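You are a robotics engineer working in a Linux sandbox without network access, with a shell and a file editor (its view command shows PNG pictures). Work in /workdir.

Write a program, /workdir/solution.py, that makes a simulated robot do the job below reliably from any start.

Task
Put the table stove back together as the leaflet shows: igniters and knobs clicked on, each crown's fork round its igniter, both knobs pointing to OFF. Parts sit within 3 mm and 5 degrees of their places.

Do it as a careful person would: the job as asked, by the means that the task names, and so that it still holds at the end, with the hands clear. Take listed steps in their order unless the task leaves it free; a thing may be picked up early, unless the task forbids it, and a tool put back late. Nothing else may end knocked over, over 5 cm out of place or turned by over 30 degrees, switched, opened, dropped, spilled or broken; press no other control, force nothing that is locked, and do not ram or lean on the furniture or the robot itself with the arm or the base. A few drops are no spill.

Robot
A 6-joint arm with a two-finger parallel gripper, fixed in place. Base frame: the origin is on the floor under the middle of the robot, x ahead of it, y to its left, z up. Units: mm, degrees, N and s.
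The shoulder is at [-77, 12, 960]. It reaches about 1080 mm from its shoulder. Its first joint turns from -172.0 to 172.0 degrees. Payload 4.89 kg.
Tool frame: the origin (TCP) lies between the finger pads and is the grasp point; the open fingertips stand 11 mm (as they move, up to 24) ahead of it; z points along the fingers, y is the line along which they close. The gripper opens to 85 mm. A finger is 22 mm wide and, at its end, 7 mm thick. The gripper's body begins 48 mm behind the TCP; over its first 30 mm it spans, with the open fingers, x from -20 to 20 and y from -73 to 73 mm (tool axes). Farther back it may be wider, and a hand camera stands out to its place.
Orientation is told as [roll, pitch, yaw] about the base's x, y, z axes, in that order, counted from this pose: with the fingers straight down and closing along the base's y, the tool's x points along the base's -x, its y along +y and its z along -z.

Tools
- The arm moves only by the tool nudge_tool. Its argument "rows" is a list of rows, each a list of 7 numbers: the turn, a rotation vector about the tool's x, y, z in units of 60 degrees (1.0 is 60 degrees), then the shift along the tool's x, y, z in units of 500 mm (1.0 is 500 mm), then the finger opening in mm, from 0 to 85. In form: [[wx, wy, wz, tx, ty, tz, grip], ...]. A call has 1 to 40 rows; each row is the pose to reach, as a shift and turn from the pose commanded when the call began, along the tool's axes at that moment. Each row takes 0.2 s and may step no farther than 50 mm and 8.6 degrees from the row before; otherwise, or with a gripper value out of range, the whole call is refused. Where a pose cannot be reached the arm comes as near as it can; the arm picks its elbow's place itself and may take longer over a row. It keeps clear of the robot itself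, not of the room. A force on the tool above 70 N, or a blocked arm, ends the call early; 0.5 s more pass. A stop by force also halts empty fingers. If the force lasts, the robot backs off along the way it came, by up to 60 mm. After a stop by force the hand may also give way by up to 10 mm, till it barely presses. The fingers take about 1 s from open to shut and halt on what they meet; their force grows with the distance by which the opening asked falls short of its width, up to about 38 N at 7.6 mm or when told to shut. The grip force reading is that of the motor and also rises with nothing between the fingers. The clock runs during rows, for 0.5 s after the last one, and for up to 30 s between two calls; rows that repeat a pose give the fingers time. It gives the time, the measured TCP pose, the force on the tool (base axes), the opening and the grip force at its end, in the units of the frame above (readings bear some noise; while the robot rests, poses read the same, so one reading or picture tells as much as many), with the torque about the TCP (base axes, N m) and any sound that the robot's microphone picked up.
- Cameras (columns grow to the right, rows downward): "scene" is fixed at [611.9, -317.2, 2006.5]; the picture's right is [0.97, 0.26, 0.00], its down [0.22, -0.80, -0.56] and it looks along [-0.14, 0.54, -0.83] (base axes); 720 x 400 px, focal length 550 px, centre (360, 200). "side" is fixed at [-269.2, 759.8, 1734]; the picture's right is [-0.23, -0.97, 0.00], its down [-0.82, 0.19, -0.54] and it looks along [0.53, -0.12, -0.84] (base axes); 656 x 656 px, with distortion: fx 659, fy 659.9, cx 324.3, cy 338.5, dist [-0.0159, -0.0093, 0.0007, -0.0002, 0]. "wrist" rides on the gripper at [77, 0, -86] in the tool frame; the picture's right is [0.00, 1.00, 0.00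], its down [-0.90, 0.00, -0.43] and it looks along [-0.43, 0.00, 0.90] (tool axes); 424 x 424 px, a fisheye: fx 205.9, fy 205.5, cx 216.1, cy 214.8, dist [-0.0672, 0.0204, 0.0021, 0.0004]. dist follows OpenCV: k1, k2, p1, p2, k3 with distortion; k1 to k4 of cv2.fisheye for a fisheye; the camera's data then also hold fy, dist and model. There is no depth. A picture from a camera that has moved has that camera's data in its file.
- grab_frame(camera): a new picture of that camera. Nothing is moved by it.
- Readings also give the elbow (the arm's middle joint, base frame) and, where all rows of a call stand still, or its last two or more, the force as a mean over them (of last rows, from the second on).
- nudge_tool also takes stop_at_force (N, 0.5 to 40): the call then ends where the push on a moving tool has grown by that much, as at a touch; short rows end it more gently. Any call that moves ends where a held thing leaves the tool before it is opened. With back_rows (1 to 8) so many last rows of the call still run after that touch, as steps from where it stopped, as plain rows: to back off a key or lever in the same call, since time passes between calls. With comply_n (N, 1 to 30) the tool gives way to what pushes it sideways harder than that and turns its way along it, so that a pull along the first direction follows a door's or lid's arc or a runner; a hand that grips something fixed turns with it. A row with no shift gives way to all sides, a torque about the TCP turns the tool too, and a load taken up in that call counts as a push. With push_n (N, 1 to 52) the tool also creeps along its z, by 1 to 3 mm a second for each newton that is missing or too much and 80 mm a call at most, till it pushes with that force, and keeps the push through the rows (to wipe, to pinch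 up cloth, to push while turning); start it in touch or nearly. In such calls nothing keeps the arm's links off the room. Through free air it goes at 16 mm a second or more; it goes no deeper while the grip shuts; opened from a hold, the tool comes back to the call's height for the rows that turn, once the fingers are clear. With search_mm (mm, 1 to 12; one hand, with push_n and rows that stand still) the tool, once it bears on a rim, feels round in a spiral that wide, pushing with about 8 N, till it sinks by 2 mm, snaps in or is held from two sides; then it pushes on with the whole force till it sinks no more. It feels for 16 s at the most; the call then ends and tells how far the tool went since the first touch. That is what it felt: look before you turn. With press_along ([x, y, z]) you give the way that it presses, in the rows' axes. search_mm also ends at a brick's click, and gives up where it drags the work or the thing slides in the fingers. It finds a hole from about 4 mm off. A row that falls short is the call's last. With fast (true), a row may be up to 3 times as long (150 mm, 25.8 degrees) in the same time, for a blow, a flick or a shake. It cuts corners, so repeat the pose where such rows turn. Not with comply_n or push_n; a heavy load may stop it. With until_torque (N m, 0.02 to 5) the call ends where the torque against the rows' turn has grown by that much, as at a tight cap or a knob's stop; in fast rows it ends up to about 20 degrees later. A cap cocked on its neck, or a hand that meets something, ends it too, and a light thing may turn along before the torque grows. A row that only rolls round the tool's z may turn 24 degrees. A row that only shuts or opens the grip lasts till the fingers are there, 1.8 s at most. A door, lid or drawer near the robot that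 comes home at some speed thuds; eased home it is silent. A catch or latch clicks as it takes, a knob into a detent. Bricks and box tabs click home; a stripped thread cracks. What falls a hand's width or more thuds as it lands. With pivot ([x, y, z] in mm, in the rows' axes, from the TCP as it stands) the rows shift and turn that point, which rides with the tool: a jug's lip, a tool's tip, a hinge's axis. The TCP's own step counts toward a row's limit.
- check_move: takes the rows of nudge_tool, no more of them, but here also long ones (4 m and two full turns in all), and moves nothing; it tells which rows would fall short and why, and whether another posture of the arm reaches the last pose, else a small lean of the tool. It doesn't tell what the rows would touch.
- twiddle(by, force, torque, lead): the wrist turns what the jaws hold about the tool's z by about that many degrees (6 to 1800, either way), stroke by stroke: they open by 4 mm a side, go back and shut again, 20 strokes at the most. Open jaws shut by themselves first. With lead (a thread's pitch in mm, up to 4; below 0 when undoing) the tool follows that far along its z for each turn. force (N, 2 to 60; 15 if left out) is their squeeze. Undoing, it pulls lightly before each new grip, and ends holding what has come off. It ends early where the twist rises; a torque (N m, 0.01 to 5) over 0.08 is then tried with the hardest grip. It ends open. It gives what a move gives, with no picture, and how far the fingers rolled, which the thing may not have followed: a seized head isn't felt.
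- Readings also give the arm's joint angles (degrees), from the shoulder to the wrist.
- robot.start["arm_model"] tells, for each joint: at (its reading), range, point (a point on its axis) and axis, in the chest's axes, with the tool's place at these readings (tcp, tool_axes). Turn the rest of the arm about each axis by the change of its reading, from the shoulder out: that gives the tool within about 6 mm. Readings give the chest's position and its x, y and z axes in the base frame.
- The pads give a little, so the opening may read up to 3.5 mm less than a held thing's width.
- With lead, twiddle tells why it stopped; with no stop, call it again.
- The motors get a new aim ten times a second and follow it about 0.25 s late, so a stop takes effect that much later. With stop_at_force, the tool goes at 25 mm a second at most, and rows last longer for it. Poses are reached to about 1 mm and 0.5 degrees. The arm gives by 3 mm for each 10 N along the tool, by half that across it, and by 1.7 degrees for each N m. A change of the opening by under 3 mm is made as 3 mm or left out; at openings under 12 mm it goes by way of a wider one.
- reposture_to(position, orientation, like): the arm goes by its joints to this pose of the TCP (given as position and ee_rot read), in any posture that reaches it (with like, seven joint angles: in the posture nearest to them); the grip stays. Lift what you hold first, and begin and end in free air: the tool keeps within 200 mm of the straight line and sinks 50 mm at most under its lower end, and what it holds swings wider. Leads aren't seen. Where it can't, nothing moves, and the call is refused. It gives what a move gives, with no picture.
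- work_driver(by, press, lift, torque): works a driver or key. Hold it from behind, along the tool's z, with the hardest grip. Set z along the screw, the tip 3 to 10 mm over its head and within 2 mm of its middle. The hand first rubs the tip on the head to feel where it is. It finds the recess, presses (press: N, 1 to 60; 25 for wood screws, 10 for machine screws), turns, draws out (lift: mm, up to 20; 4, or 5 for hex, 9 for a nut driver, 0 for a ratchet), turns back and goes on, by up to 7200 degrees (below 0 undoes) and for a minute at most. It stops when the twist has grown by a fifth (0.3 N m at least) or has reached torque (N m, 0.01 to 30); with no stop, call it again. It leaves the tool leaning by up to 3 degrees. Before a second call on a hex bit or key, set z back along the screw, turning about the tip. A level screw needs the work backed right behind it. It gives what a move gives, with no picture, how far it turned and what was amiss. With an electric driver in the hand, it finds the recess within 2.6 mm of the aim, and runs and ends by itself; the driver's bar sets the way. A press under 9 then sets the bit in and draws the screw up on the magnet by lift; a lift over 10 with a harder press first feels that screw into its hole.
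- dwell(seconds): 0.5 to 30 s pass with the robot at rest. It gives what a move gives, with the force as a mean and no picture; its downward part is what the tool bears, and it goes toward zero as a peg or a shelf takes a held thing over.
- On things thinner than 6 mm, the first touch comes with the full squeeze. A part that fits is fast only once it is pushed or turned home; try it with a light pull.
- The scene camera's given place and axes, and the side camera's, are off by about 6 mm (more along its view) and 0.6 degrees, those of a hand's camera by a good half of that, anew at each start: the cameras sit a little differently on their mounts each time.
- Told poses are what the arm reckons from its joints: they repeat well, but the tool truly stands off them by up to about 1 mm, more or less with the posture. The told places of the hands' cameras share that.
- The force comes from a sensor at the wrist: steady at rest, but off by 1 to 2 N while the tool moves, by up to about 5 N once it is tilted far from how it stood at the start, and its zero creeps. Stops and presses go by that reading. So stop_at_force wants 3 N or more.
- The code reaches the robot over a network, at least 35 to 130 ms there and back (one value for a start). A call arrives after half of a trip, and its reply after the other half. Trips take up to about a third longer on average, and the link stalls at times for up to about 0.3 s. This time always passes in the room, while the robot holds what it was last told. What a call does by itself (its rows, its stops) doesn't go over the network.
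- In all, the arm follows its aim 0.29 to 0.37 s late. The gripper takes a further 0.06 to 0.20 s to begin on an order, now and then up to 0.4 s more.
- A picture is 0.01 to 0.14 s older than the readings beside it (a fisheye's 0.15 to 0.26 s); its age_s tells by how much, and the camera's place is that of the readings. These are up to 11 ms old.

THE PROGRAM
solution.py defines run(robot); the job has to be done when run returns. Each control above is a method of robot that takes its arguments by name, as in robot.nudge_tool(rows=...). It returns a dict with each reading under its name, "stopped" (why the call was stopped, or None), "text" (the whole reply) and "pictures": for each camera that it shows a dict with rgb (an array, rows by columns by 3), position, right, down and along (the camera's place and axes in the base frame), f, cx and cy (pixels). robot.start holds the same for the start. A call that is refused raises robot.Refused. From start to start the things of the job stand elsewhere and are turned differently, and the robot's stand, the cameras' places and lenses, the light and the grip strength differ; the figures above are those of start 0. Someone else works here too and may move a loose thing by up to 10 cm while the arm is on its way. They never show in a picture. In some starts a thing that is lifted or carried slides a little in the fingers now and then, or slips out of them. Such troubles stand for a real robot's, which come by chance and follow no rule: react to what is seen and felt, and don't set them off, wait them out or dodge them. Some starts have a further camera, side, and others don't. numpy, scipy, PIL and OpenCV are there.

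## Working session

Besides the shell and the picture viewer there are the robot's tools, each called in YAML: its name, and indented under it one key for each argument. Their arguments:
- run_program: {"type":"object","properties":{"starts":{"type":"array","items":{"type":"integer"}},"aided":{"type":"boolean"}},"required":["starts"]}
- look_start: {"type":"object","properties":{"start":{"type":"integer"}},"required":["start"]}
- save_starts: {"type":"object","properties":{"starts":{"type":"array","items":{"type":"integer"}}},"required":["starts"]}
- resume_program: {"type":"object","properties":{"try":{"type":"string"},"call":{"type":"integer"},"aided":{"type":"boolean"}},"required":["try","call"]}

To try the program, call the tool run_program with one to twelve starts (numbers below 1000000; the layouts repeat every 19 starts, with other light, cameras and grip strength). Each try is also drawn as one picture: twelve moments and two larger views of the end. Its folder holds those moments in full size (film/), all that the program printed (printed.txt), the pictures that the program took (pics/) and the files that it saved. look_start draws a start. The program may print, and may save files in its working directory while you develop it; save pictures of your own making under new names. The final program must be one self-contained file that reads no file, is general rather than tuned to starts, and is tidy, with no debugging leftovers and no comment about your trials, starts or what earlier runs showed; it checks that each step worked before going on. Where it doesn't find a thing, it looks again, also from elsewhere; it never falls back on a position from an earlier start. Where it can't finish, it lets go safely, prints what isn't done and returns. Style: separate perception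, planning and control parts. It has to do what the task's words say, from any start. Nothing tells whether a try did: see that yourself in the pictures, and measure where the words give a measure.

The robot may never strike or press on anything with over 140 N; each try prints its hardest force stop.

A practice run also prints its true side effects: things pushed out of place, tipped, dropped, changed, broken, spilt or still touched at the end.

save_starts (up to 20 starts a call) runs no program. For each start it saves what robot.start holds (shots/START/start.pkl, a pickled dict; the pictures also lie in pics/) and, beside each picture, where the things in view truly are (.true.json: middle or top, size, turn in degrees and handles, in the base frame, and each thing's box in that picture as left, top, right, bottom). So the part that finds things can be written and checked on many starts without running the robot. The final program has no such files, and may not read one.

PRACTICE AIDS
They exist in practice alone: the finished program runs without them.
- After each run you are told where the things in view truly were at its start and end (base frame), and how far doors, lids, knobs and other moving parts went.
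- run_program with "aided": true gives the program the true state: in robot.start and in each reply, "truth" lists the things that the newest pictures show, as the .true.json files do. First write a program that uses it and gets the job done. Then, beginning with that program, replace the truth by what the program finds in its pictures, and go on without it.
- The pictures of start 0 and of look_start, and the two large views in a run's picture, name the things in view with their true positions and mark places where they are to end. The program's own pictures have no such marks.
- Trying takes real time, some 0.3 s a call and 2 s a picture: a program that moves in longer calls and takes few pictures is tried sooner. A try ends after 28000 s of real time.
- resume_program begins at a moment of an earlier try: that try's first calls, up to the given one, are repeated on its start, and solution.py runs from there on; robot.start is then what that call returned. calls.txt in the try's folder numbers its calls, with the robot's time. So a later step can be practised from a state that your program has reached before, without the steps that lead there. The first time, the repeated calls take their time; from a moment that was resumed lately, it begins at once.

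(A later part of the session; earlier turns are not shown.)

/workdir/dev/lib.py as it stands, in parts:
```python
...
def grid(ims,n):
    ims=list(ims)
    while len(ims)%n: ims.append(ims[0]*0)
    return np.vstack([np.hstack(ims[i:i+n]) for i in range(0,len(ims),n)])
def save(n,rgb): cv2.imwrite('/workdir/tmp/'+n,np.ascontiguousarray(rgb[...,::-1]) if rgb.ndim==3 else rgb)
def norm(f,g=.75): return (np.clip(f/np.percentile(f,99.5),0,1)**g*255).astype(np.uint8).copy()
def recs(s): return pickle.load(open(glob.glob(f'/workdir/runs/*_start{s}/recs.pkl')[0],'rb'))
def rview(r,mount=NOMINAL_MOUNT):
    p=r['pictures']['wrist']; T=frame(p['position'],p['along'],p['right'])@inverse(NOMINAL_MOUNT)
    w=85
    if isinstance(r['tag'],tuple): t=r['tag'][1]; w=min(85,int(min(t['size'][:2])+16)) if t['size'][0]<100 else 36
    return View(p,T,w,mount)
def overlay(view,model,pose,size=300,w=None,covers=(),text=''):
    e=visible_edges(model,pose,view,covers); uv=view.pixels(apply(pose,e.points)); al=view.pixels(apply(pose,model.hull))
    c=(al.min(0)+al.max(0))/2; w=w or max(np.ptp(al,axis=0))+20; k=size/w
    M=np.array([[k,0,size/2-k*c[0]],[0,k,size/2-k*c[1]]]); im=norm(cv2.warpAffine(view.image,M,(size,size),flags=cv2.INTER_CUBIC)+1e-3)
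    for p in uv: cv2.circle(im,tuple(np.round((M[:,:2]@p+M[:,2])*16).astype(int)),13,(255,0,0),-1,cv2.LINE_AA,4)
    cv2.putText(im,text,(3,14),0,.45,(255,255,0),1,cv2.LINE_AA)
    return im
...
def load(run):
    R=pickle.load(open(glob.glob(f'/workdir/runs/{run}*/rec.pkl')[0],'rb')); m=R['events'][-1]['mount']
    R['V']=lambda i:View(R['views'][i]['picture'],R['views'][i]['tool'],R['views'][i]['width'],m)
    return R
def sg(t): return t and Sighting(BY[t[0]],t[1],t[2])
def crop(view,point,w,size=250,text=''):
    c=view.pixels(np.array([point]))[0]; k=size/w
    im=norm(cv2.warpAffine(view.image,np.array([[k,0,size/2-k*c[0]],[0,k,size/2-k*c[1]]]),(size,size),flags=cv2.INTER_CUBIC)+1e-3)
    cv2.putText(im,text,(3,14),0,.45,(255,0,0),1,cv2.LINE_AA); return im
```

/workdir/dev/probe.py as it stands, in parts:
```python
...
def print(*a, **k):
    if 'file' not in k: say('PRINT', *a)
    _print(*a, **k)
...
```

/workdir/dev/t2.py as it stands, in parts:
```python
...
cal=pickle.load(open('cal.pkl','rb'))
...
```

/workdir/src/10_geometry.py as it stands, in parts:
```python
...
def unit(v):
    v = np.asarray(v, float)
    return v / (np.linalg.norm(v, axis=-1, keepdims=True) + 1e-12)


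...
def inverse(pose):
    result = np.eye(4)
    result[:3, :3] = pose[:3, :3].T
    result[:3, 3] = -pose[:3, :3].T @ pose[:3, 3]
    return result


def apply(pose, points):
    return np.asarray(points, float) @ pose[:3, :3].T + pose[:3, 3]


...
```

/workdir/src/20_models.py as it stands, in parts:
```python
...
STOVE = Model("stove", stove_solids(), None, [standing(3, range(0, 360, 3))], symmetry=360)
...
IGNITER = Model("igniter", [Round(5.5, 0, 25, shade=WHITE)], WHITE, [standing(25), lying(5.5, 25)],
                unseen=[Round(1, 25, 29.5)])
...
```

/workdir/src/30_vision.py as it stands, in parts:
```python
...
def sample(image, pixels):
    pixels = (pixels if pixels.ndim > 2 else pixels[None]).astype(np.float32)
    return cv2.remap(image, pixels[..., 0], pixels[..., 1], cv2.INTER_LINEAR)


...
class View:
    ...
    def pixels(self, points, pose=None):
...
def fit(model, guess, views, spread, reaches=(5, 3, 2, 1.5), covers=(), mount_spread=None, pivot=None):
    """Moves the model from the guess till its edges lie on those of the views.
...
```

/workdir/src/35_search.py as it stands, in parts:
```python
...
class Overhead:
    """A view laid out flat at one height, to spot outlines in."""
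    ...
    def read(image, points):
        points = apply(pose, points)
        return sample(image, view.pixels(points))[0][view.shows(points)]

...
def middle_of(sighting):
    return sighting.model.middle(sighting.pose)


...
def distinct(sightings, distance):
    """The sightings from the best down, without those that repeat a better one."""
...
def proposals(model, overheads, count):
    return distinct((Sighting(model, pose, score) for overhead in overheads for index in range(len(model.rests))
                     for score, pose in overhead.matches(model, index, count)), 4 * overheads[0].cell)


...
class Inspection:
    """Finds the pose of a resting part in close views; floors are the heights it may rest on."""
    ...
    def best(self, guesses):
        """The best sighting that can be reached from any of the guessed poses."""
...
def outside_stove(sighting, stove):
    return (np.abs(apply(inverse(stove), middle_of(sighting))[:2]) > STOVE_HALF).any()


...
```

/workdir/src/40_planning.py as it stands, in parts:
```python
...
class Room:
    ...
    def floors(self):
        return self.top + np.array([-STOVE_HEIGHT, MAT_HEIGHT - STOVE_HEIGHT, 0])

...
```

View /workdir/tmp/a.png

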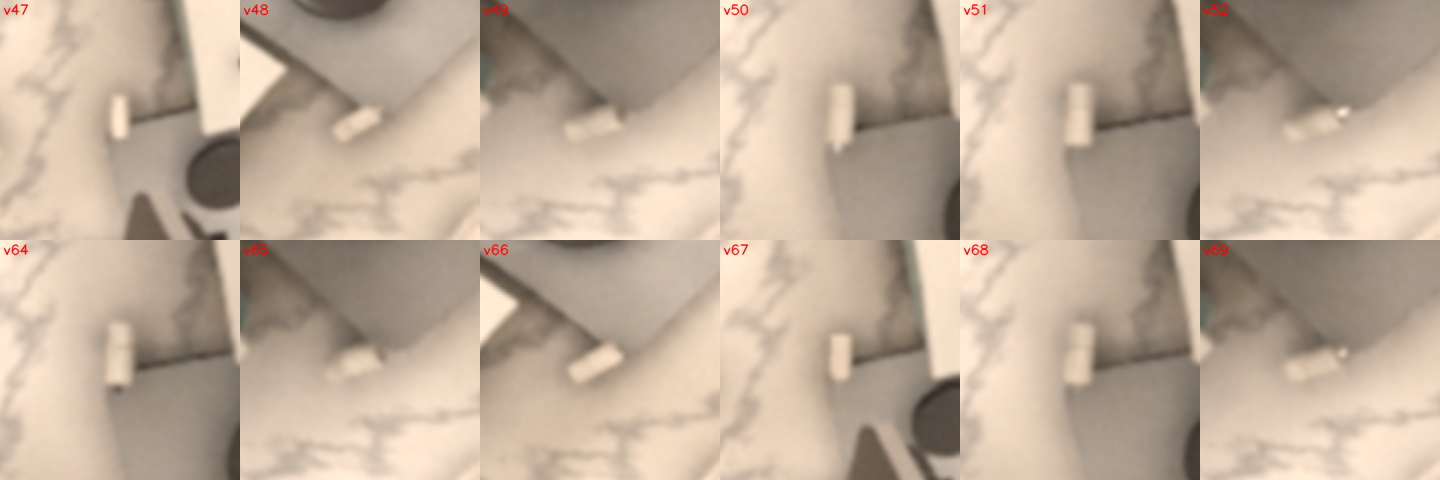

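```bash
cd /workdir && for s in 68 67 57 59; do echo "#### $s"; grep -E "PRINT|darkness|ends|NONE|SEATED|inserted|survey" runs/017_start$s/log.txt | sed -E 's/ at \[[^]]*\]//; s/\[[0-9]+ t[0-9]+\] //' | cut -c1-110 | tr '\n' ';' | sed 's/;inserted/\ninserted/g'; echo; done | cut -c1-330
```

```text
#### 68
survey 0 25
inserted True [-0.   0.6 -0.6];SEATED igniter tilt 0 score 0.59 ERR [-0.3 -0.6 -1.3] truetilt 0;examine [18, 19] hint 0.38 NONE [ -69.  -221.5  -52.3];darkness 0.34;darkness 0.85;ends igniter tilt 90 score 0.27 ERR [ 0.1  0.2 -0.5] truetilt 90 axisdot 0.0
inserted True [ 0.1  0.6 -0.3];SEATED igniter tilt 0 score 0.60 ERR [-0.6 -1.  -1.1] truetilt 0
inserted True [ 0.4 -0.2  0.9];SEATED drip ring tilt 0 score 0.60 ERR [ 0.2 -0.  -1.4] truetilt 0
inserted True [-0.7 -1.4  2.6];SEATED drip ring tilt 0 score 0.55 ERR [-0.9  0.2 -0.8] truetilt 0
inserted True [ 0.5  0.2 -1. ];NOT SEATED mixer tube tilt 6 score 0.56 ERR [-1.  -1.9 -1.7] truetilt 0
inserted True [-1.1 -1.2 -2.2];NOT SEATED mixer tube tilt 5 score 0.56 ERR [-1.1 -1.2 -2. ] truetilt 0
inserted True [-0.1  0.1 -0.7];NOT SEATED mixer tube tilt 5 score 0.61 ERR [-1.3 -1.6 -2. ] truetilt 0;PRINT large burner's mixer tube: the mixer tube is no longer where it was seen
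inserted True [ 0.1  0.9 -0.7];NOT SEATED mixer tube tilt 5 score 0.59 ERR [-1.4 -1.2 -1.7] truetilt 0
inserted True [-0.4  0.2 -1. ];NOT SEATED mixer tube tilt 7 score 0.55 ERR [ 0.3  0.7 -2.4] truetilt 0
inserted True [ 0.2  0.4 -1.4];SEATED mixer tube tilt 0 score 0.59 ERR [-0.3 -0.9 -1.5] truetilt 0
inserted True [ 0.6 -0.  -0.7];SEATED mixer tube tilt 0 score 0.57 ERR [-0.2 -0.6 -1.4] truetilt 0
inserted True [-0.4 -0.2  0.3];SEATED large crown tilt 0 score 0.62 ERR [ 0.  -0.6 -1. ] truetilt 0 dyaw 1.0
inserted True [ 0.8  0.2 -0. ];SEATED small crown tilt 0 score 0.60 ERR [-0.9 -0.7 -1.3] truetilt 0 dyaw -0.1
inserted True [ 0.1 -0.   0.4];SEATED large cap tilt 0 score 0.63 ERR [-0.7 -0.1 -2.4] truetilt 0
inserted True [ 0.7  0.6 -0.8];SEATED small cap tilt 0 score 0.71 ERR [-1.   0.3 -2.4] truetilt 0
inserted True [-0.2 -0.4  2.1];SEATED pan support tilt 0 score 0.74 ERR [-0.3  0.1 -0.1] truetilt 0 dyaw 0.1
inserted True [-0.1 -0.4  1.8];SEATED pan support tilt 0 score 0.72 ERR [-1.  -0.3 -0.1] truetilt 0 dyaw -0.0
inserted True [-0.4  1.2  0.1];SEATED knob tilt 0 score 0.80 ERR [ 0.1 -0.3 -1. ] truetilt 0 dyaw 0.1
inserted True [0.3 0.9 0.2];SEATED knob tilt 0 score 0.81 ERR [-0.3 -0.3 -0.9] truetilt 0 dyaw -0.2;PRINT The stove is assembled.;
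#### 67
survey 0 26
inserted True [-0.2 -0.5 -0.2];SEATED igniter tilt 0 score 0.53 ERR [ 0.6 -0.1 -1.5] truetilt 0;examine [18, 19] hint 0.55 NONE [-48.2 180.8 -55.6];darkness 0.65;darkness 0.53;ends igniter tilt 90 score 0.27 ERR [ 0.7  0.5 -0.8] truetilt 90 axisdot 0.2
inserted True [-0.2 -0.6 -0.4];SEATED igniter tilt 0 score 0.45 ERR [ 0.5  0.2 -1.7] truetilt 0
inserted True [ 0.4 -0.3  0.2];SEATED drip ring tilt 0 score 0.65 ERR [ 0.6  0.7 -1.8] truetilt 0
inserted True [-0.7  0.   0.2];SEATED drip ring tilt 0 score 0.57 ERR [ 0.5 -0.1 -2.1] truetilt 0
inserted True [ 0.4 -0.8 -0.7];NOT SEATED mixer tube tilt 4 score 0.61 ERR [-0.6 -0.1 -2. ] truetilt 0
inserted True [ 0.2  0.1 -1.9];SEATED mixer tube tilt 0 score 0.60 ERR [-0.2 -0.5 -1.9] truetilt 0
inserted True [-0.1  0.1 -0.5];NOT SEATED mixer tube tilt 6 score 0.57 ERR [-0.4 -0.5 -3.1] truetilt 0
inserted True [ 0.7  0.4 -1.7];SEATED mixer tube tilt 0 score 0.52 ERR [ 0.4 -0.1 -2.1] truetilt 0
inserted True [ 0.  -0.2  0.3];SEATED large crown tilt 0 score 0.73 ERR [ 0.4  0.1 -1.5] truetilt 0 dyaw -0.3
inserted True [ 0.  -0.1 -0.2];SEATED small crown tilt 0 score 0.56 ERR [ 0.2  0.7 -1.8] truetilt 0 dyaw -0.1
inserted True [ 0.1 -0.3 -0.3];SEATED large cap tilt 0 score 0.67 ERR [-0.2  0.4 -3.1] truetilt 0
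inserted True [ 0.  -0.  -0.6];SEATED small cap tilt 0 score 0.69 ERR [ 0.6  0.5 -3.1] truetilt 0
inserted True [ 0.4 -1.6  2.8];SEATED pan support tilt 0 score 0.73 ERR [-0.3  0.5 -0.6] truetilt 0 dyaw 0.0
inserted True [-0.1  0.6  2.2];SEATED pan support tilt 0 score 0.66 ERR [ 0.1  0.1 -1. ] truetilt 0 dyaw 0.0
inserted True [-0.1  0.6  0.7];SEATED knob tilt 0 score 0.80 ERR [-0.   0.6 -1.8] truetilt 0 dyaw -0.6
inserted True [0.2 1.  0. ];SEATED knob tilt 0 score 0.77 ERR [ 0.9  0.7 -2. ] truetilt 0 dyaw -0.1;PRINT The stove is assembled.;
#### 57
survey 0 26;darkness 0.42;darkness 0.79;ends igniter tilt 90 score 0.28 ERR [ 0.7 -0.2 -0.1] truetilt 90 axisdot -0.7
inserted True [-0.3  1.1 -4.4];SEATED igniter tilt 0 score 0.72 ERR [ 0.5 -0.2 -0.9] truetilt 0;darkness 0.78;darkness 0.33;ends igniter tilt 90 score 0.30 ERR [ 0.7 -0.2 -0.1] truetilt 90 axisdot -0.7
inserted True [-0.1  0.9 -5.3];SEATED igniter tilt 0 score 0.70 ERR [-0.1 -0.  -0.8] truetilt 0;PRINT large burner's drip ring: the drip ring is no longer where it was seen
inserted True [ 0.3 -0.4  0.1];SEATED drip ring tilt 0 score 0.54 ERR [ 0.6 -0.4 -0.6] truetilt 0
inserted True [-0.3  0.7  0. ];SEATED drip ring tilt 0 score 0.61 ERR [ 0.5 -0.5 -0.5] truetilt 0
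inserted True [-0.3 -0.3 -0.5];SEATED mixer tube tilt 0 score 0.60 ERR [ 0.4 -0.8 -1.1] truetilt 0
inserted True [ 0.2 -0.  -0.9];NOT SEATED mixer tube tilt 6 score 0.57 ERR [-0.5 -1.3 -1.4] truetilt 0
inserted True [ 0.6  0.8 -1.1];NOT SEATED mixer tube tilt 6 score 0.60 ERR [-1.  -1.6 -1.5] truetilt 0
inserted True [ 0.2 -0.4 -0.2];NOT SEATED mixer tube tilt 7 score 0.61 ERR [-0.4 -1.6 -1.4] truetilt 0
inserted True [-0.4  0.1 -0.9];NOT SEATED mixer tube tilt 6 score 0.62 ERR [-0.6 -1.2 -1.7] truetilt 0
inserted True [-0.1  1.3 -3.2];SEATED mixer tube tilt 0 score 0.59 ERR [ 0.1 -0.6 -0.9] truetilt 0
inserted True [-0.  -0.   0.1];SEATED large crown tilt 0 score 0.69 ERR [ 0.4 -0.4 -0.3] truetilt 0 dyaw -0.1
inserted True [ 0.7  0.5 -0.3];SEATED small crown tilt 0 score 0.60 ERR [-0.5 -0.1 -0.7] truetilt 0 dyaw 0.2
inserted True [-0.3  0.7 -0.7];SEATED large cap tilt 0 score 0.59 ERR [ 0.1  0.4 -1.9] truetilt 0
inserted True [ 0.4  0.4 -0.6];SEATED small cap tilt 0 score 0.76 ERR [ 0.1  0.2 -1.7] truetilt 0
inserted True [0.1 0.  2.1];SEATED pan support tilt 0 score 0.75 ERR [0.4 0.1 0.5] truetilt 0 dyaw 0.2
inserted True [-0.3 -0.   2.3];SEATED pan support tilt 0 score 0.79 ERR [ 0.3 -0.5  0.6] truetilt 0 dyaw -0.1
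inserted True [-0.   1.   0.4];SEATED knob tilt 0 score 0.81 ERR [ 0.1 -0.6 -0.3] truetilt 0 dyaw 0.3
inserted True [0.3 0.6 0.4];SEATED knob tilt 0 score 0.83 ERR [ 0.3 -0.1 -0.6] truetilt 0 dyaw 0.2;PRINT The stove is assembled.;
#### 59
survey 0 28;darkness 0.56;darkness 0.62;ends igniter tilt 90 score 0.26 ERR [ 0.6  0.6 -0.6] truetilt 90 axisdot 0.2
inserted True [-0.1  1.2 -4.7];SEATED igniter tilt 0 score 0.62 ERR [ 0.7 -0.7 -1.3] truetilt 0;PRINT small burner's igniter: the fingers have met something beside the igniter;PRINT small burner's igniter: the fingers have not closed on the igniter;darkness 0.76;darkness 0.29;ends igniter tilt 90 score 0.29 ERR [ 1.2 -0.2 -0.6] 
inserted True [ 0.1  1.  -5.3];SEATED igniter tilt 0 score 0.54 ERR [ 0.1 -0.6 -1.1] truetilt 0;PRINT large burner's drip ring: the drip ring is no longer where it was seen
inserted True [-0.2 -0.1  0.1];SEATED drip ring tilt 0 score 0.61 ERR [ 0.3 -0.4 -1.5] truetilt 0
inserted True [-0.2 -0.6  0.4];SEATED drip ring tilt 0 score 0.57 ERR [-0.1 -0.  -1.3] truetilt 0
inserted True [-0.3  0.  -0.9];NOT SEATED mixer tube tilt 5 score 0.56 ERR [-0.7 -2.  -2.2] truetilt 0
inserted True [ 0.5 -0.5 -1.4];SEATED mixer tube tilt 0 score 0.58 ERR [-0.1 -1.  -1.4] truetilt 0
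inserted True [ 0.5  0.2 -0.3];SEATED mixer tube tilt 0 score 0.59 ERR [-0.2 -0.6 -1.5] truetilt 0
inserted True [0.1 1.  0.3];SEATED large crown tilt 0 score 0.59 ERR [-0.  -0.7 -1. ] truetilt 0 dyaw 0.4
inserted True [ 0.2  0.1 -0.2];SEATED small crown tilt 0 score 0.60 ERR [-0.3 -1.  -1.3] truetilt 0 dyaw -0.0
inserted True [ 0.1 -0.1 -0.7];SEATED large cap tilt 0 score 0.56 ERR [-0.2 -0.1 -2.6] truetilt 0
inserted True [ 0.4  0.2 -1.2];SEATED small cap tilt 0 score 0.70 ERR [ 0.2 -0.6 -2.7] truetilt 0
inserted True [-0.1  0.5  2.4];SEATED pan support tilt 0 score 0.77 ERR [ 0.1 -0.1 -0.4] truetilt 0 dyaw -0.2
inserted True [-0.  -0.4  2. ];SEATED pan support tilt 0 score 0.73 ERR [ 0.2 -1.1 -0.2] truetilt 0 dyaw -0.3
inserted True [-0.1  0.8  0.2];SEATED knob tilt 0 score 0.80 ERR [ 0.3 -0.2 -1.2] truetilt 0 dyaw 0.2
inserted True [-0.1  0.5  0.1];SEATED knob tilt 0 score 0.79 ERR [ 0.4 -0.7 -1.2] truetilt 0 dyaw -0.1;PRINT The stove is assembled.;
```

```bash
cd /workdir/dev && cat > t26.py <<'E'
exec(open('lib.py').read())
ims=[]
R=load('017_start67')
for e in R['events']:
    if e['kind']=='examine' and e['hint'][0]=='mixer tube':
        for i in e['views']:
            v=R['V'](i); p=middle_of(sg(e['result'])); T=[t for t in R['views'][i]['truth'] if t['name']=='mixer tube']; t=min(T,key=lambda t:np.linalg.norm(p-t['centre']))
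            ims.append(crop(v,p,70,240,f"v{i} tilt {t['tilt']}"))
save('a.png',grid(ims,6))
E
python3 t26.py
```

```text
(no output)
```

View /workdir/tmp/a.png

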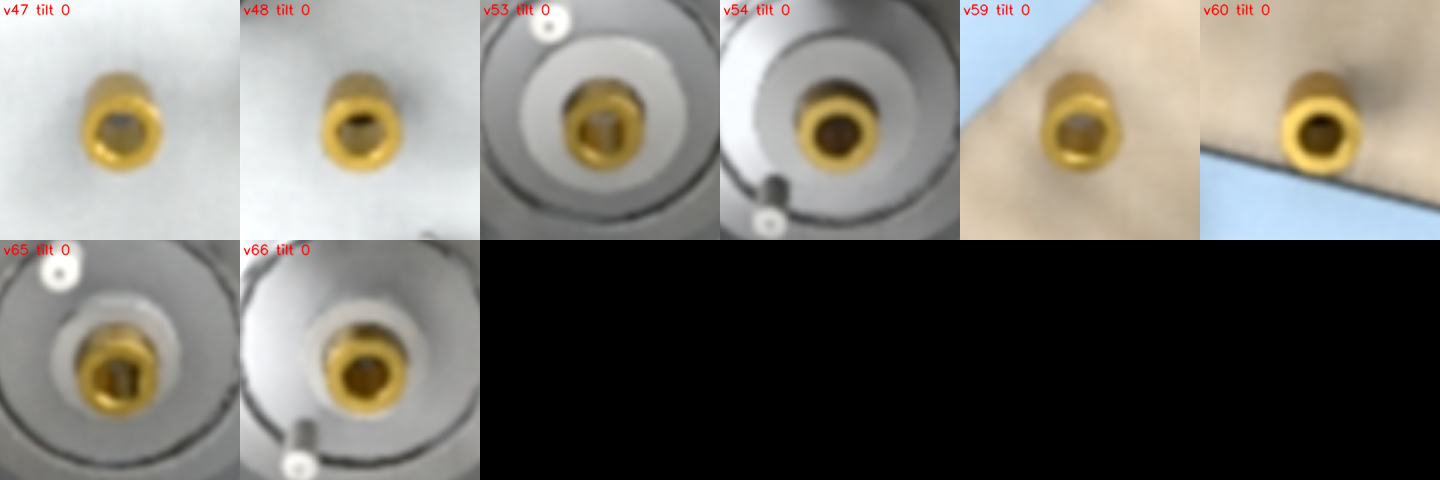

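```bash
cd /workdir/dev && cat t2.py | head -30; ls ../runs; cat > t27.py <<'E'
# candidate set for the igniter
__name__='x'; exec(open('t2.py').read())
part=int(sys.argv[1]); sets=[]
for s in range(19,38):
    R=recs(s); m,S=cal[s]
    for k in range(12,len(R),3):
        t=R[k]['tag'][1]
        if t['name']=='igniter' or k%4==0: sets.append(('e',s,k))
for run in ['015_start39','015_start41','015_start45','015_start48','017_start64','017_start61','017_start68','017_start57','017_start59','017_start67']:
    R=load(run)
    for n,e in enumerate(R['events']):
        if e['kind']=='examine' and e['hint'][0]=='igniter' and len(e['views'])==2: sets.append(('r',run,n))
C={}
def get(key):
    kind,s,k=key
    if (kind,s) not in C: C.clear(); C[kind,s]=recs(s) if kind=='e' else load(s)
    R=C[kind,s]
    if kind=='e':
        m,S=cal[s]; return [rview(r,m) for r in R[k:k+2]],S,np.array(R[k]['tag'][1]['centre']),[t for r in R[k:k+3] for t in r['truth'] if t['name']=='igniter'],0
    e=R['events'][k]; return [R['V'](i) for i in e['views']],e['stove'],middle_of(sg(e['hint'])),[t for i in e['views'] for t in R['views'][i]['truth'] if t['name']=='igniter'],e['fitted']
if part>=0:
  out=[]
  for key in sets[part::2]:
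    V,S,near,T,nf=get(key); floors=S[2,3]+np.array([-60,-52,0]); I=Inspection(IGNITER,V,floors,[(STOVE,S)]); G=[]
    for level,on in ((floors[:2].mean(),False),(floors[2],True)):
        for rad in (25,135):
            O=[Overhead(v,near,rad,level,1.2) for v in V]; G+=[g for g in proposals(IGNITER,O,4) if outside_stove(g,S)!=on][:6]
    G=distinct(G,6); F=distinct([I.best([g.pose]) for g in G],10)
    for f in F:
        d=min([np.linalg.norm(middle_of(f)-t['centre']) for t in T]+[99]); out.append((key,f.pose,f.score,d,outside_stove(f,S)))
  pickle.dump(out,open(f'cand{part}.pkl','wb')); print(len(sets),len(out))
E
(time python3 t27.py 0) 2>&1 | tail -5 & python3 t27.py 1; wait
```

```text
exec(open('lib.py').read())
cal=pickle.load(open('cal.pkl','rb'))
NAMES={'igniter':IGNITER,'drip ring':RING,'mixer tube':TUBE,'large burner crown':CROWNS[0],'small burner crown':CROWNS[1],'large burner cap':CAPS[0],'small burner cap':CAPS[1],'pan support':SUPPORT,'stove knob':KNOB}
def things(R):
    out=[]
    for r in R[:12]:
        for t in r['truth']:
            if t['name'] in NAMES and not any(u['name']==t['name'] and np.linalg.norm(np.subtract(u['centre'],t['centre']))<20 for u in out): out.append(t)
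    return out
if __name__=='__main__':
  stats={}
  for s in range(19,38):
    R=recs(s); m,S=cal[s]; V=[rview(r,m) for r in [R[1]]+R[8:12]]; T=things(R); t0=time.time()
    O=[Overhead(v,v.eye,340,744,2.) for v in V]
    for name,M in NAMES.items():
        c=sorted([(sc,i,M.middle(p)) for o in O for i in range(len(M.rests)) for sc,p in o.matches(M,i,4)],key=lambda x:-x[0])
        u=[]
        for x in c:
            if not any(np.linalg.norm(x[2][:2]-y[2][:2])<10 and x[1]==y[1] for y in u): u.append(x)
        for t in T:
            if t['name']!=name: continue
            ri=int(t['tilt']>45); uu=[x for x in u if x[1]==ri]
            k=[i for i,x in enumerate(uu) if np.linalg.norm(x[2][:2]-t['centre'][:2])<12]
            stats.setdefault((name,ri),[]).append((k[0],round(uu[k[0]][0],2)) if k else (99,s))
  print(time.time()-t0)
  for k,v in stats.items(): print(k,len(v),'worst ranks',sorted(v)[::-1][:7],'low',sorted(x[1] for x in v)[:5])
002_start0
003_start0
004_start0
005_start0
006_start0
007_start0
008_start0
009_start0
010_start0
011_start19
011_start20
011_start21
011_start22
012_start23
012_start24
012_start25
012_start26
012_start27
012_start28
012_start29
012_start30
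013_start31
013_start32
013_start33
013_start34
013_start35
013_start36
013_start37
014_start38
015_start39
015_start41
015_start45
015_start48
016_start41
016_start48
017_start57
017_start59
017_start61
017_start64
017_start67
017_start68
162 731
162 743

real	7m11.722s
user	6m59.020s
sys	0m1.403s
```

```bash
cd /workdir/dev && cat > t28.py <<'E'
import sys; sys.argv=['x','-1']; exec(open('t27.py').read())
cand=pickle.load(open('cand0.pkl','rb'))+pickle.load(open('cand1.pkl','rb')); cand.sort(key=lambda c:(c[0][0],str(c[0][1]),c[0][2]))
# keep small patches so that features can be tried quickly
for out in (True,False):
    t=sorted(c[2] for c in cand if c[3]<8 and c[4]==out); f=sorted((c[2] for c in cand if c[3]>20 and c[4]==out),reverse=True)
    print('table' if out else 'stove',len(t),np.round(t[:25],2),'\n false',len(f),np.round(f[:25],2))
ims=[]
sel=[c for c in cand if c[3]<8 and c[2]<.42 and c[4]][:12]+sorted([c for c in cand if c[3]>20],key=lambda c:-c[2])[:18]
for c in sel:
    V=get(c[0])[0]
    ims+= [overlay(v,IGNITER,c[1],150,70,text=f"{'T' if c[3]<8 else 'f'}{c[2]:.2f}") for v in V]
save('a.png',grid(ims,10))
E
python3 t28.py
```

```text
table 111 [0.18 0.18 0.19 0.2  0.2  0.2  0.21 0.22 0.22 0.22 0.23 0.23 0.23 0.24 0.25 0.26 0.27 0.27 0.27 0.28 0.28 0.28 0.28 0.29 0.29] 
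 false 696 [0.51 0.42 0.4  0.37 0.36 0.33 0.31 0.31 0.3  0.29 0.29 0.29 0.28 0.28 0.28 0.28 0.28 0.28 0.28 0.27 0.27 0.27 0.27 0.26 0.26]
stove 53 [0.17 0.19 0.19 0.2  0.22 0.22 0.24 0.24 0.25 0.25 0.25 0.25 0.26 0.27 0.27 0.27 0.27 0.27 0.29 0.29 0.3  0.3  0.31 0.31 0.31] 
 false 345 [0.36 0.34 0.33 0.32 0.32 0.31 0.31 0.3  0.3  0.3  0.3  0.29 0.29 0.29 0.29 0.28 0.28 0.28 0.27 0.26 0.26 0.25 0.24 0.24 0.23]
```

View /workdir/tmp/a.png

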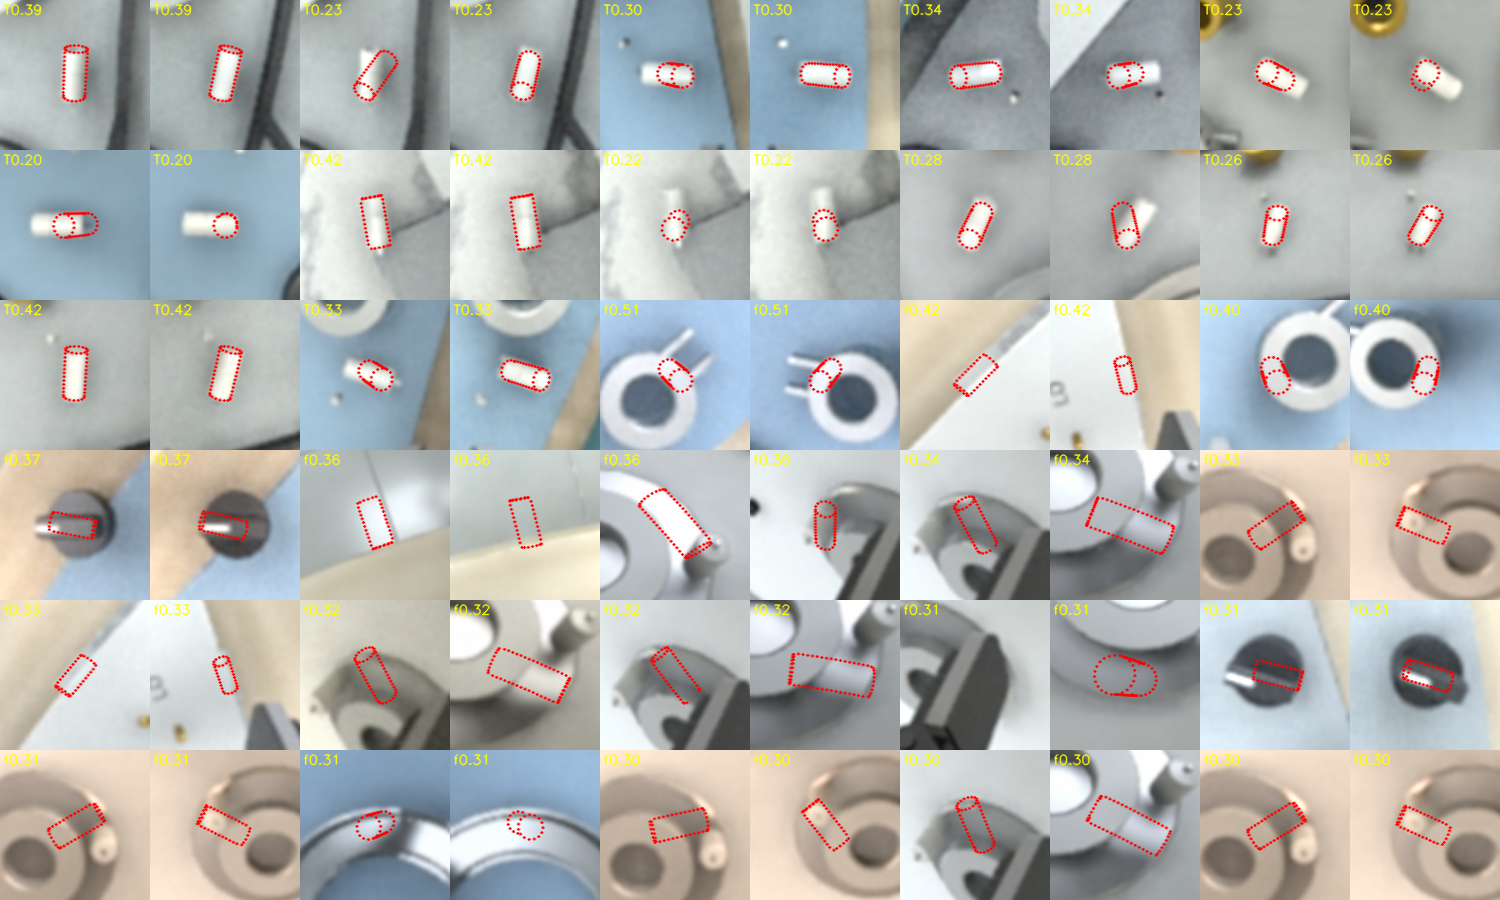

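```bash
cd /workdir/dev && cat > t29.py <<'E'
import sys; sys.argv=['x','-1']; exec(open('t27.py').read())
cand=pickle.load(open('cand0.pkl','rb'))+pickle.load(open('cand1.pkl','rb')); cand.sort(key=lambda c:(c[0][0],str(c[0][1]),c[0][2]))
rows=[]; last=None
for c in cand:
    if c[3]<20 and any(o[0]==c[0] and o[3]<20 and o[2]>c[2] and np.linalg.norm(o[1][:3,3]-c[1][:3,3])<40 for o in cand): continue
    if c[0]!=last: V,S=get(c[0])[:2]; last=c[0]
    P=[]
    for v in V:
        hull=cv2.convexHull(v.pixels(apply(c[1],IGNITER.hull[:IGNITER.starts[1]])).astype(np.float32))[:,0]
        hull=np.vstack([hull,hull[:1]]); L=np.r_[0,np.cumsum(np.linalg.norm(np.diff(hull,axis=0),axis=1))]; u=np.linspace(0,L[-1],40,endpoint=False)
        p=np.column_stack([np.interp(u,L,hull[:,i]) for i in (0,1)]); n=unit(np.roll(p,-1,0)-np.roll(p,1,0))[:,::-1]*[1,-1]; n*=np.sign(((p-p.mean(0))*n).sum())
        k=v.focal[0]/np.linalg.norm(v.eye-c[1][:3,3])
        places=p[:,None]+n[:,None]*(np.arange(-4,12.1,1)*k)[None,:,None]
        P.append((sample(v.image,places),sample(v.clear,places),v.grain,k))
    r=fit(IGNITER,c[1],V,[.1]*6,(1.5,),[(STOVE,S)])
    rows.append(dict(key=c[0],pose=c[1],score=c[2],d=c[3],out=c[4],P=P,loc=apply(inverse(S),c[1][:3,3]),support=r.support,closure=r.closure))
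pickle.dump(rows,open('feat.pkl','wb')); print(len(rows))
E
python3 t29.py; cat > t30.py <<'E'
exec(open('lib.py').read())
rows=[r for r in pickle.load(open('feat.pkl','rb')) if (r['d']<6 or r['d']>20)]
def feats(r):
    F=[]
    for im,cl,grain,k in r['P']:
        g=np.log(im.sum(2)+30); ok=(cl[:,:8]>.99).all(1)
        if ok.mean()<.5: continue
        inside=g[ok][:,0:3].mean(1); near=g[ok][:,6:8].mean(1); far=g[ok][:,10:].mean(1); d=inside-near
        s=np.clip(d/.06,-1,1); w=np.convolve(np.r_[s,s[:7]],np.ones(8)/8,'valid')
        F.append([s.mean(),w.min(),np.median(d),np.median(np.abs(inside-np.median(inside))),np.median(np.abs(np.diff(g[ok][:,7:],axis=1))),np.median(np.abs(near-np.median(near))),np.median(inside)-np.percentile(far,80),np.median(inside)])
    if not F: return None
    F=np.array(F); return np.r_[r['score'],F[:,0].mean(),F[:,0].min(),F[:,1].mean(),F[:,2].min(),F[:,3].max(),F[:,4].max(),F[:,5].max(),F[:,6].min(),F[:,7].min(),len(F)]
names='score smean smin wmin dmed invar outslope outvar vsfar abs n'.split()
for r in rows: r['f']=feats(r)
rows=[r for r in rows if r['f'] is not None]
if __name__=='__main__':
  for out in (True,False):
    T=np.array([r['f'] for r in rows if r['d']<6 and r['out']==out]); Fa=np.array([r['f'] for r in rows if r['d']>20 and r['out']==out and r['score']>.12])
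    print('table' if out else 'stove',len(T),len(Fa))
    for i,n in enumerate(names): print(f'{n:9s}',np.percentile(T[:,i],[0,5,25,50,75,95,100]).round(3).tolist(),np.percentile(Fa[:,i],[0,5,25,50,75,95,100]).round(3).tolist())
E
python3 t30.py
```

```text
1173
table 74 341
score     [0.242, 0.29, 0.491, 0.568, 0.606, 0.661, 0.75] [0.12, 0.125, 0.139, 0.165, 0.205, 0.278, 0.509]
smean     [0.19, 0.552, 0.6, 0.987, 1.0, 1.0, 1.0] [-0.812, -0.461, -0.108, 0.162, 0.446, 0.765, 1.0]
smin      [-0.034, 0.131, 0.216, 0.975, 1.0, 1.0, 1.0] [-0.991, -0.867, -0.482, -0.082, 0.226, 0.671, 1.0]
wmin      [-0.965, -0.076, 0.0, 0.937, 1.0, 1.0, 1.0] [-1.0, -1.0, -1.0, -0.702, -0.252, 0.249, 1.0]
dmed      [-0.064, 0.095, 0.199, 0.348, 0.448, 0.53, 0.75] [-1.141, -0.589, -0.119, -0.01, 0.025, 0.194, 0.577]
invar     [0.026, 0.048, 0.068, 0.108, 0.164, 0.224, 0.344] [0.011, 0.023, 0.05, 0.088, 0.164, 0.355, 0.759]
outslope  [0.006, 0.008, 0.013, 0.015, 0.019, 0.023, 0.025] [0.004, 0.007, 0.011, 0.016, 0.023, 0.044, 0.07]
outvar    [0.027, 0.048, 0.067, 0.095, 0.166, 0.227, 0.292] [0.015, 0.052, 0.097, 0.158, 0.282, 0.44, 0.776]
vsfar     [-0.535, -0.513, -0.103, 0.206, 0.278, 0.376, 0.438] [-1.771, -1.142, -0.658, -0.243, -0.081, 0.063, 0.339]
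abs       [5.379, 5.459, 5.755, 5.911, 6.084, 6.195, 6.275] [3.909, 4.459, 5.185, 5.617, 5.856, 6.158, 6.368]
n         [2.0, 2.0, 2.0, 2.0, 2.0, 2.0, 2.0] [1.0, 2.0, 2.0, 2.0, 2.0, 2.0, 2.0]
stove 47 172
score     [0.218, 0.249, 0.283, 0.335, 0.416, 0.464, 0.492] [0.122, 0.13, 0.153, 0.17, 0.195, 0.298, 0.362]
smean     [-0.329, -0.248, 0.028, 0.624, 0.787, 0.896, 0.93] [-0.438, -0.164, 0.094, 0.344, 0.614, 0.893, 1.0]
smin      [-0.825, -0.711, -0.486, 0.289, 0.691, 0.825, 0.893] [-0.809, -0.68, -0.272, -0.023, 0.536, 0.893, 1.0]
wmin      [-1.0, -1.0, -0.651, 0.0, 0.082, 0.54, 0.765] [-1.0, -1.0, -0.689, -0.318, 0.124, 0.551, 1.0]
dmed      [-0.198, -0.15, -0.087, 0.102, 0.146, 0.178, 0.299] [-0.397, -0.205, -0.069, -0.002, 0.066, 0.323, 0.777]
invar     [0.025, 0.073, 0.11, 0.14, 0.163, 0.223, 0.257] [0.005, 0.008, 0.035, 0.071, 0.148, 0.243, 0.597]
outslope  [0.006, 0.006, 0.008, 0.012, 0.014, 0.017, 0.023] [0.003, 0.004, 0.01, 0.018, 0.021, 0.028, 0.035]
outvar    [0.048, 0.057, 0.077, 0.095, 0.233, 0.336, 0.396] [0.008, 0.014, 0.102, 0.18, 0.239, 0.332, 0.58]
vsfar     [-0.314, -0.207, -0.163, -0.103, -0.044, 0.005, 0.042] [-0.73, -0.585, -0.469, -0.308, -0.022, 0.238, 0.41]
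abs       [5.789, 5.889, 5.985, 6.094, 6.182, 6.274, 6.354] [5.35, 5.433, 5.573, 5.823, 6.21, 6.621, 6.658]
n         [2.0, 2.0, 2.0, 2.0, 2.0, 2.0, 2.0] [1.0, 1.0, 1.0, 2.0, 2.0, 2.0, 2.0]
```

```bash
cd /workdir/dev && cat > t31.py <<'E'
import sys; sys.argv=['x','-1']; exec(open('t27.py').read()); exec(open('t30.py').read().replace("exec(open('lib.py').read())",""))
T=sorted([r for r in rows if r['d']<6 and r['out']],key=lambda r:r['score'])[:10]
Fa=sorted([r for r in rows if r['d']>20 and r['out']],key=lambda r:-(r['f'][1]+r['f'][3]))[:10]
ims=[]
for r in T+Fa:
    print(r['key'],r['f'],r['support'],round(r['closure'],2))
    ims+=[overlay(v,IGNITER,r['pose'],150,70,text=f"{'T' if r['d']<8 else 'f'}{r['score']:.2f}") for v in get(r['key'])[0]]
save('a.png',grid(ims,10))
E
python3 t31.py
```

```text
('r', '017_start61', 27) [ 0.24  0.76  0.52  0.45  0.07  0.15  0.02  0.21 -0.13  5.73  2.  ] [0.56 0.11] 0.2
('r', '015_start48', 5) [0.27 0.95 0.92 0.74 0.33 0.12 0.02 0.08 0.09 6.11 2.  ] [0.45 0.38] 0.05
('r', '017_start61', 32) [ 0.27  0.8   0.61  0.34  0.11  0.11  0.02  0.16 -0.11  5.75  2.  ] [0.59 0.3 ] 0.28
('r', '017_start67', 5) [0.29 1.   1.   0.98 0.34 0.15 0.02 0.09 0.1  6.   2.  ] [0.46 0.44] 0.04
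('r', '017_start61', 34) [ 0.29  0.9   0.8   0.49  0.17  0.09  0.02  0.16 -0.07  5.76  2.  ] [0.61 0.36] 0.34
('r', '017_start61', 25) [0.3  0.99 0.99 0.96 0.34 0.05 0.02 0.09 0.22 5.86 2.  ] [0.49 0.5 ] 0.21
('e', 29, 12) [ 0.35  0.45  0.4  -0.65  0.16  0.17  0.02  0.06  0.07  6.    2.  ] [0.47 0.34] 0.27
('r', '017_start61', 33) [0.36 1.   1.   1.   0.35 0.03 0.02 0.06 0.18 5.77 2.  ] [0.53 0.67] 0.25
('e', 29, 15) [0.38 0.93 0.86 0.77 0.21 0.21 0.02 0.06 0.04 5.91 2.  ] [0.48 0.64] 0.08
('e', 19, 12) [0.39 1.   1.   1.   0.36 0.1  0.01 0.07 0.04 5.86 2.  ] [0.37 0.59] 0.26
('r', '017_start59', 10) [ 0.15  1.    1.    1.    0.27  0.02  0.05  0.17 -0.06  6.02  1.  ] [0.32  nan] 0.01
('r', '017_start68', 5) [ 0.23  1.    1.    1.    0.19  0.1   0.01  0.16 -0.01  5.71  2.  ] [0.47 0.48] 0.02
('e', 35, 12) [ 0.24  0.99  0.98  0.97  0.12  0.1   0.01  0.15 -0.12  5.85  2.  ] [0.19 0.59] 0.0
('r', '017_start61', 24) [ 0.22  0.98  0.96  0.91  0.14  0.08  0.01  0.13 -0.02  5.83  2.  ] [0.39 0.49] 0.01
('e', 36, 12) [0.18 0.96 0.96 0.83 0.09 0.02 0.01 0.03 0.05 5.81 1.  ] [0.24  nan] 0.09
('e', 30, 24) [0.21 0.93 0.87 0.67 0.15 0.1  0.05 0.12 0.34 6.34 2.  ] [0.35 0.29] 0.07
('r', '017_start61', 25) [0.12 0.87 0.82 0.62 0.07 0.02 0.01 0.06 0.13 6.06 2.  ] [0.15 0.14] 0.08
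('r', '015_start48', 1) [0.51 0.85 0.81 0.61 0.35 0.02 0.02 0.37 0.19 6.19 2.  ] [0.64 0.54] 0.54
('r', '017_start64', 25) [ 0.19  0.86  0.82  0.57  0.12  0.11  0.02  0.11 -0.    6.24  2.  ] [0.15 0.39] 0.06
('e', 22, 24) [ 0.14  0.82  0.67  0.59  0.12  0.04  0.02  0.09 -0.1   5.8   2.  ] [0.18 0.3 ] 0.0
```

View /workdir/tmp/a.png

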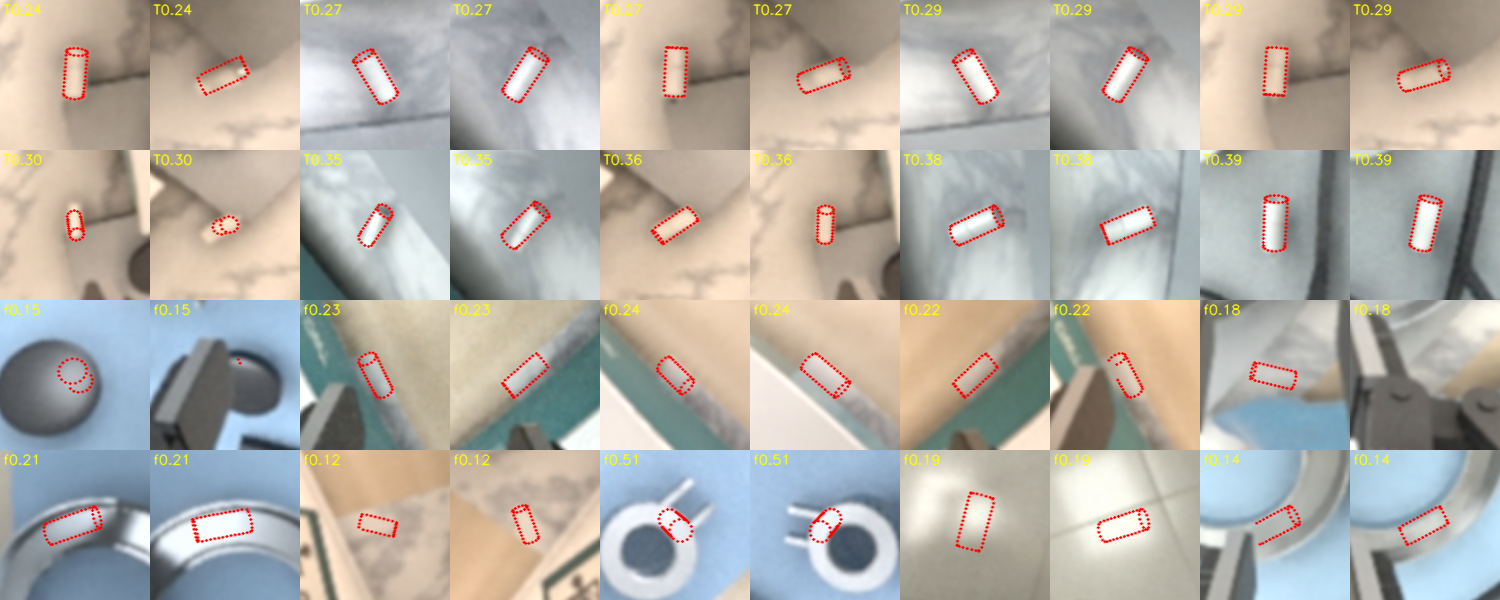

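```bash
cd /workdir/dev && cat > t32.py <<'E'
import sys; sys.argv=['x','-1']; exec(open('t27.py').read()); exec(open('t30.py').read().replace("exec(open('lib.py').read())",""))
Fa=sorted([r for r in rows if r['d']>20 and r['out']],key=lambda r:-(r['f'][1]+r['f'][3]))[:10]
r=Fa[1]; print(r['P'][0][0].sum(2)[::3].astype(int)); print(r['P'][0][3], r['loc'])
E
python3 t32.py
```

```text
[[294 298 299 289 272 257 245 240 245 250 253 255 259 266 271 274 275]
 [269 266 262 254 247 244 237 226 213 198 189 187 191 198 203 204 203]
 [244 221 198 175 154 140 134 138 144 144 142 141 141 143 144 142 138]
 [255 235 213 195 182 174 170 165 156 145 136 136 131 122 108  98  94]
 [262 248 231 215 202 191 185 174 162 152 146 140 126 107  94  90  89]
 [268 252 236 222 210 203 200 188 169 151 143 138 135 135 141 148 156]
 [253 235 216 206 199 196 189 180 167 159 154 150 148 147 145 144 143]
 [248 239 232 224 209 194 179 165 156 151 147 147 149 152 154 156 157]
 [293 292 288 277 255 240 236 241 248 253 253 254 257 260 258 256 256]
 [300 312 314 304 288 276 275 278 283 287 290 295 299 303 301 295 288]
 [303 310 311 304 282 266 261 266 273 280 285 288 288 286 284 282 278]
 [297 305 305 298 278 264 259 262 267 272 275 275 273 272 273 273 269]
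 [288 300 308 297 278 263 258 260 263 266 270 273 274 272 270 268 264]
 [290 300 304 295 275 255 249 256 263 268 272 273 272 269 267 266 266]]
0.8294079488960449 [ -95.1  -131.31  -54.97]
```

```bash
cd /workdir && awk '/===== small burner.s igniter/,/===== small burner.s drip/' runs/017_start59/log.txt | cut -c1-200; cd dev; cat > t33.py <<'E'
exec(open('lib.py').read())
R=load('017_start59'); ims=[]
for i in range(24,36):
    v=R['V'](i); ims.append(crop(v,np.array([680,412,745.]),130,240,f"v{i}"))
save('a.png',grid(ims,6))
E
python3 t33.py
```

```text
[98 t202] ===== small burner's igniter
[103 t212] examine [26, 27] hint 0.54 igniter at [199.4 163.1 -54. ] tilt 104 score 0.57 ERR [-0.6 -1.7  0.1] truetilt 90 axisdot 1.7
[103 t212] plan seats=False cost 8.3 graspcost 1.0 open 23 lean 25 posture [698.3  57.2] took 0.6
[108 t224]    call {'stop_at_force': 4} [202.9 161.  -22.4] F [1.3, 0.2, 0.8] w 23.3 stopped in row 8: F
[109 t228] PRINT small burner's igniter: the fingers have met something beside the igniter
[114 t235] examine [29, 30] hint 0.54 igniter at [199.3 163.9 -56.4] tilt 87 score 0.46 ERR [-0.2 -1.1 -2.3] truetilt 90 axisdot 1.2
[114 t235] plan seats=False cost 22.7 graspcost 11.6 open 46 lean 14 posture [663.2 -16.7] took 0.9
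[119 t245]    call {'stop_at_force': 4} [203.  162.2 -26.5] F [0.4, -0.3, 0.4] w 45.9 stopped in row 7: F
[123 t254] PRINT small burner's igniter: the fingers have not closed on the igniter
[128 t262] examine [32, 33] hint 0.54 igniter at [184.1 174.3 -54.7] tilt 90 score 0.50 ERR [ 0.5 -0.9 -0.6] truetilt 90 axisdot 0.9
[128 t262] plan seats=False cost 5.4 graspcost 0.0 open 23 lean 0 posture [639.5  66.9] took 0.3
[135 t278] picked 10.7
[139 t288]    call {'stop_at_force': 3} [  0.5 -81.7  25.9] F [-0.3, -0.5, 0.4] w 10.7 stopped in row 8: F
[141 t293] put down igniter at [  2.  -81.5   5.5] tilt 90 score 1.00 ERR [  15.7 -129.6  -15.4] truetilt 0 axisdot -93.6
[146 t302] examine [35, 36] hint 1.00 igniter at [  2.8 -80.1   5.4] tilt 90 score 0.29 ERR [ 1.2 -0.2 -0.6] truetilt 90 axisdot -1.1
[155 t322] darkness 0.76
[155 t322] darkness 0.29
[155 t322] ends igniter at [  2.8 -80.1   5.4] tilt 90 score 0.29 ERR [ 1.2 -0.2 -0.6] truetilt 90 axisdot -1.1
[155 t322] plan seats=False cost 6.5 graspcost 0.0 open 23 lean 55 posture [450.6 -35.2] took 2.0
[164 t344] picked 10.7
[168 t354]    call {'stop_at_force': 3} [  -5.1 -100.3   33.9] F [0.8, -1.0, 1.4] w 10.7 stopped in row 7: F
[170 t359] put down igniter at [ -0.3 -82.3  16. ] tilt 0 score 1.00 ERR [-2.5  0.4 10.1] truetilt 90
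[175 t368] examine [40, 41] hint 1.00 igniter at [ -0.1 -82.7  14.6] tilt 0 score 0.42 ERR [ 0.4 -0.9 -0.3] truetilt 0
[175 t368] plan seats=True cost 0.0 graspcost 0.0 open 27 lean 0 posture [385.5  -5.2] took 0.5
[182 t382] picked 10.7
[186 t388] hold 43 moved [-0. -0.  0.] [ 0.  0. -0.] igniter at [101.  -1.  33.] tilt 0 score 1.00 ERR [ 0.7  0.1 -0.9] truetilt 0
[186 t388] stovefit True [-0.4 -0.2  0.1  0.   0.   0.1]
[188 t389]    call {'stop_at_force': 4} [100.1  -1.2  44.5] F [0.7, -0.1, 0.9] w 10.7 stopped in row 9: F
[189 t392]    call {'stop_at_force': 24} [100.1  -0.7  38.7] F [0.3, -0.1, 1.1] w 10.7 heard: snap | stopped in row 13: F
[189 t395] inserted True [ 0.1  1.  -5.3]
[195 t406] SEATED igniter at [100.8  -1.1  19.7] tilt 0 score 0.54 ERR [ 0.1 -0.6 -1.1] truetilt 0
[195 t406] ===== large burner's drip ring
[200 t415] examine [46, 47] hint 0.71 drip ring at [ 398.2 -107.1  -46.9] tilt 0 score 0.60 ERR [-0.6 -0.9 -1.7] truetilt 0
[200 t415] plan seats=True cost 3.1 graspcost 0.0 open 15 lean 14 posture [423.7   4. ] took 7.5
[203 t431] PRINT large burner's drip ring: the drip ring is no longer where it was seen
[208 t440] examine [49, 50] hint 0.71 drip ring at [415.9 -24.6 -46.6] tilt 0 score 0.53 ERR [ 0.2 -1.1 -1.4] truetilt 0
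[212 t455] examine [51, 52] hint 0.53 drip ring at [415.7 -24.5 -47.1] tilt 0 score 0.59 ERR [ 0.2 -0.9 -1.9] truetilt 0
[212 t455] plan seats=True cost 3.1 graspcost 0.0 open 15 lean 14 posture [494.2  -2.7] took 7.5
[219 t486] picked 3.0
[223 t493] hold 54 moved [-3.2 -0.3 -0.7] [ 0.3 -0.3  1.6] drip ring at [-98.   37.4  48. ] tilt 0 score 1.00 ERR [-0.2 -0.8 -0.8] truetilt 1
[223 t493] stovefit True [ 0.2 -0.  -0.   0.  -0.  -0.1]
[225 t495]    call {'stop_at_force': 4} [-36.8  14.6  27.5] F [0.1, 0.4, 0.5] w 3.0 stopped in row 22: F
[225 t500] inserted True [-0.2 -0.1  0.1]
[232 t513] SEATED drip ring at [-99.5  35.2   5.4] tilt 0 score 0.61 ERR [ 0.3 -0.4 -1.5] truetilt 0
[232 t513] ===== small burner's drip ring
```

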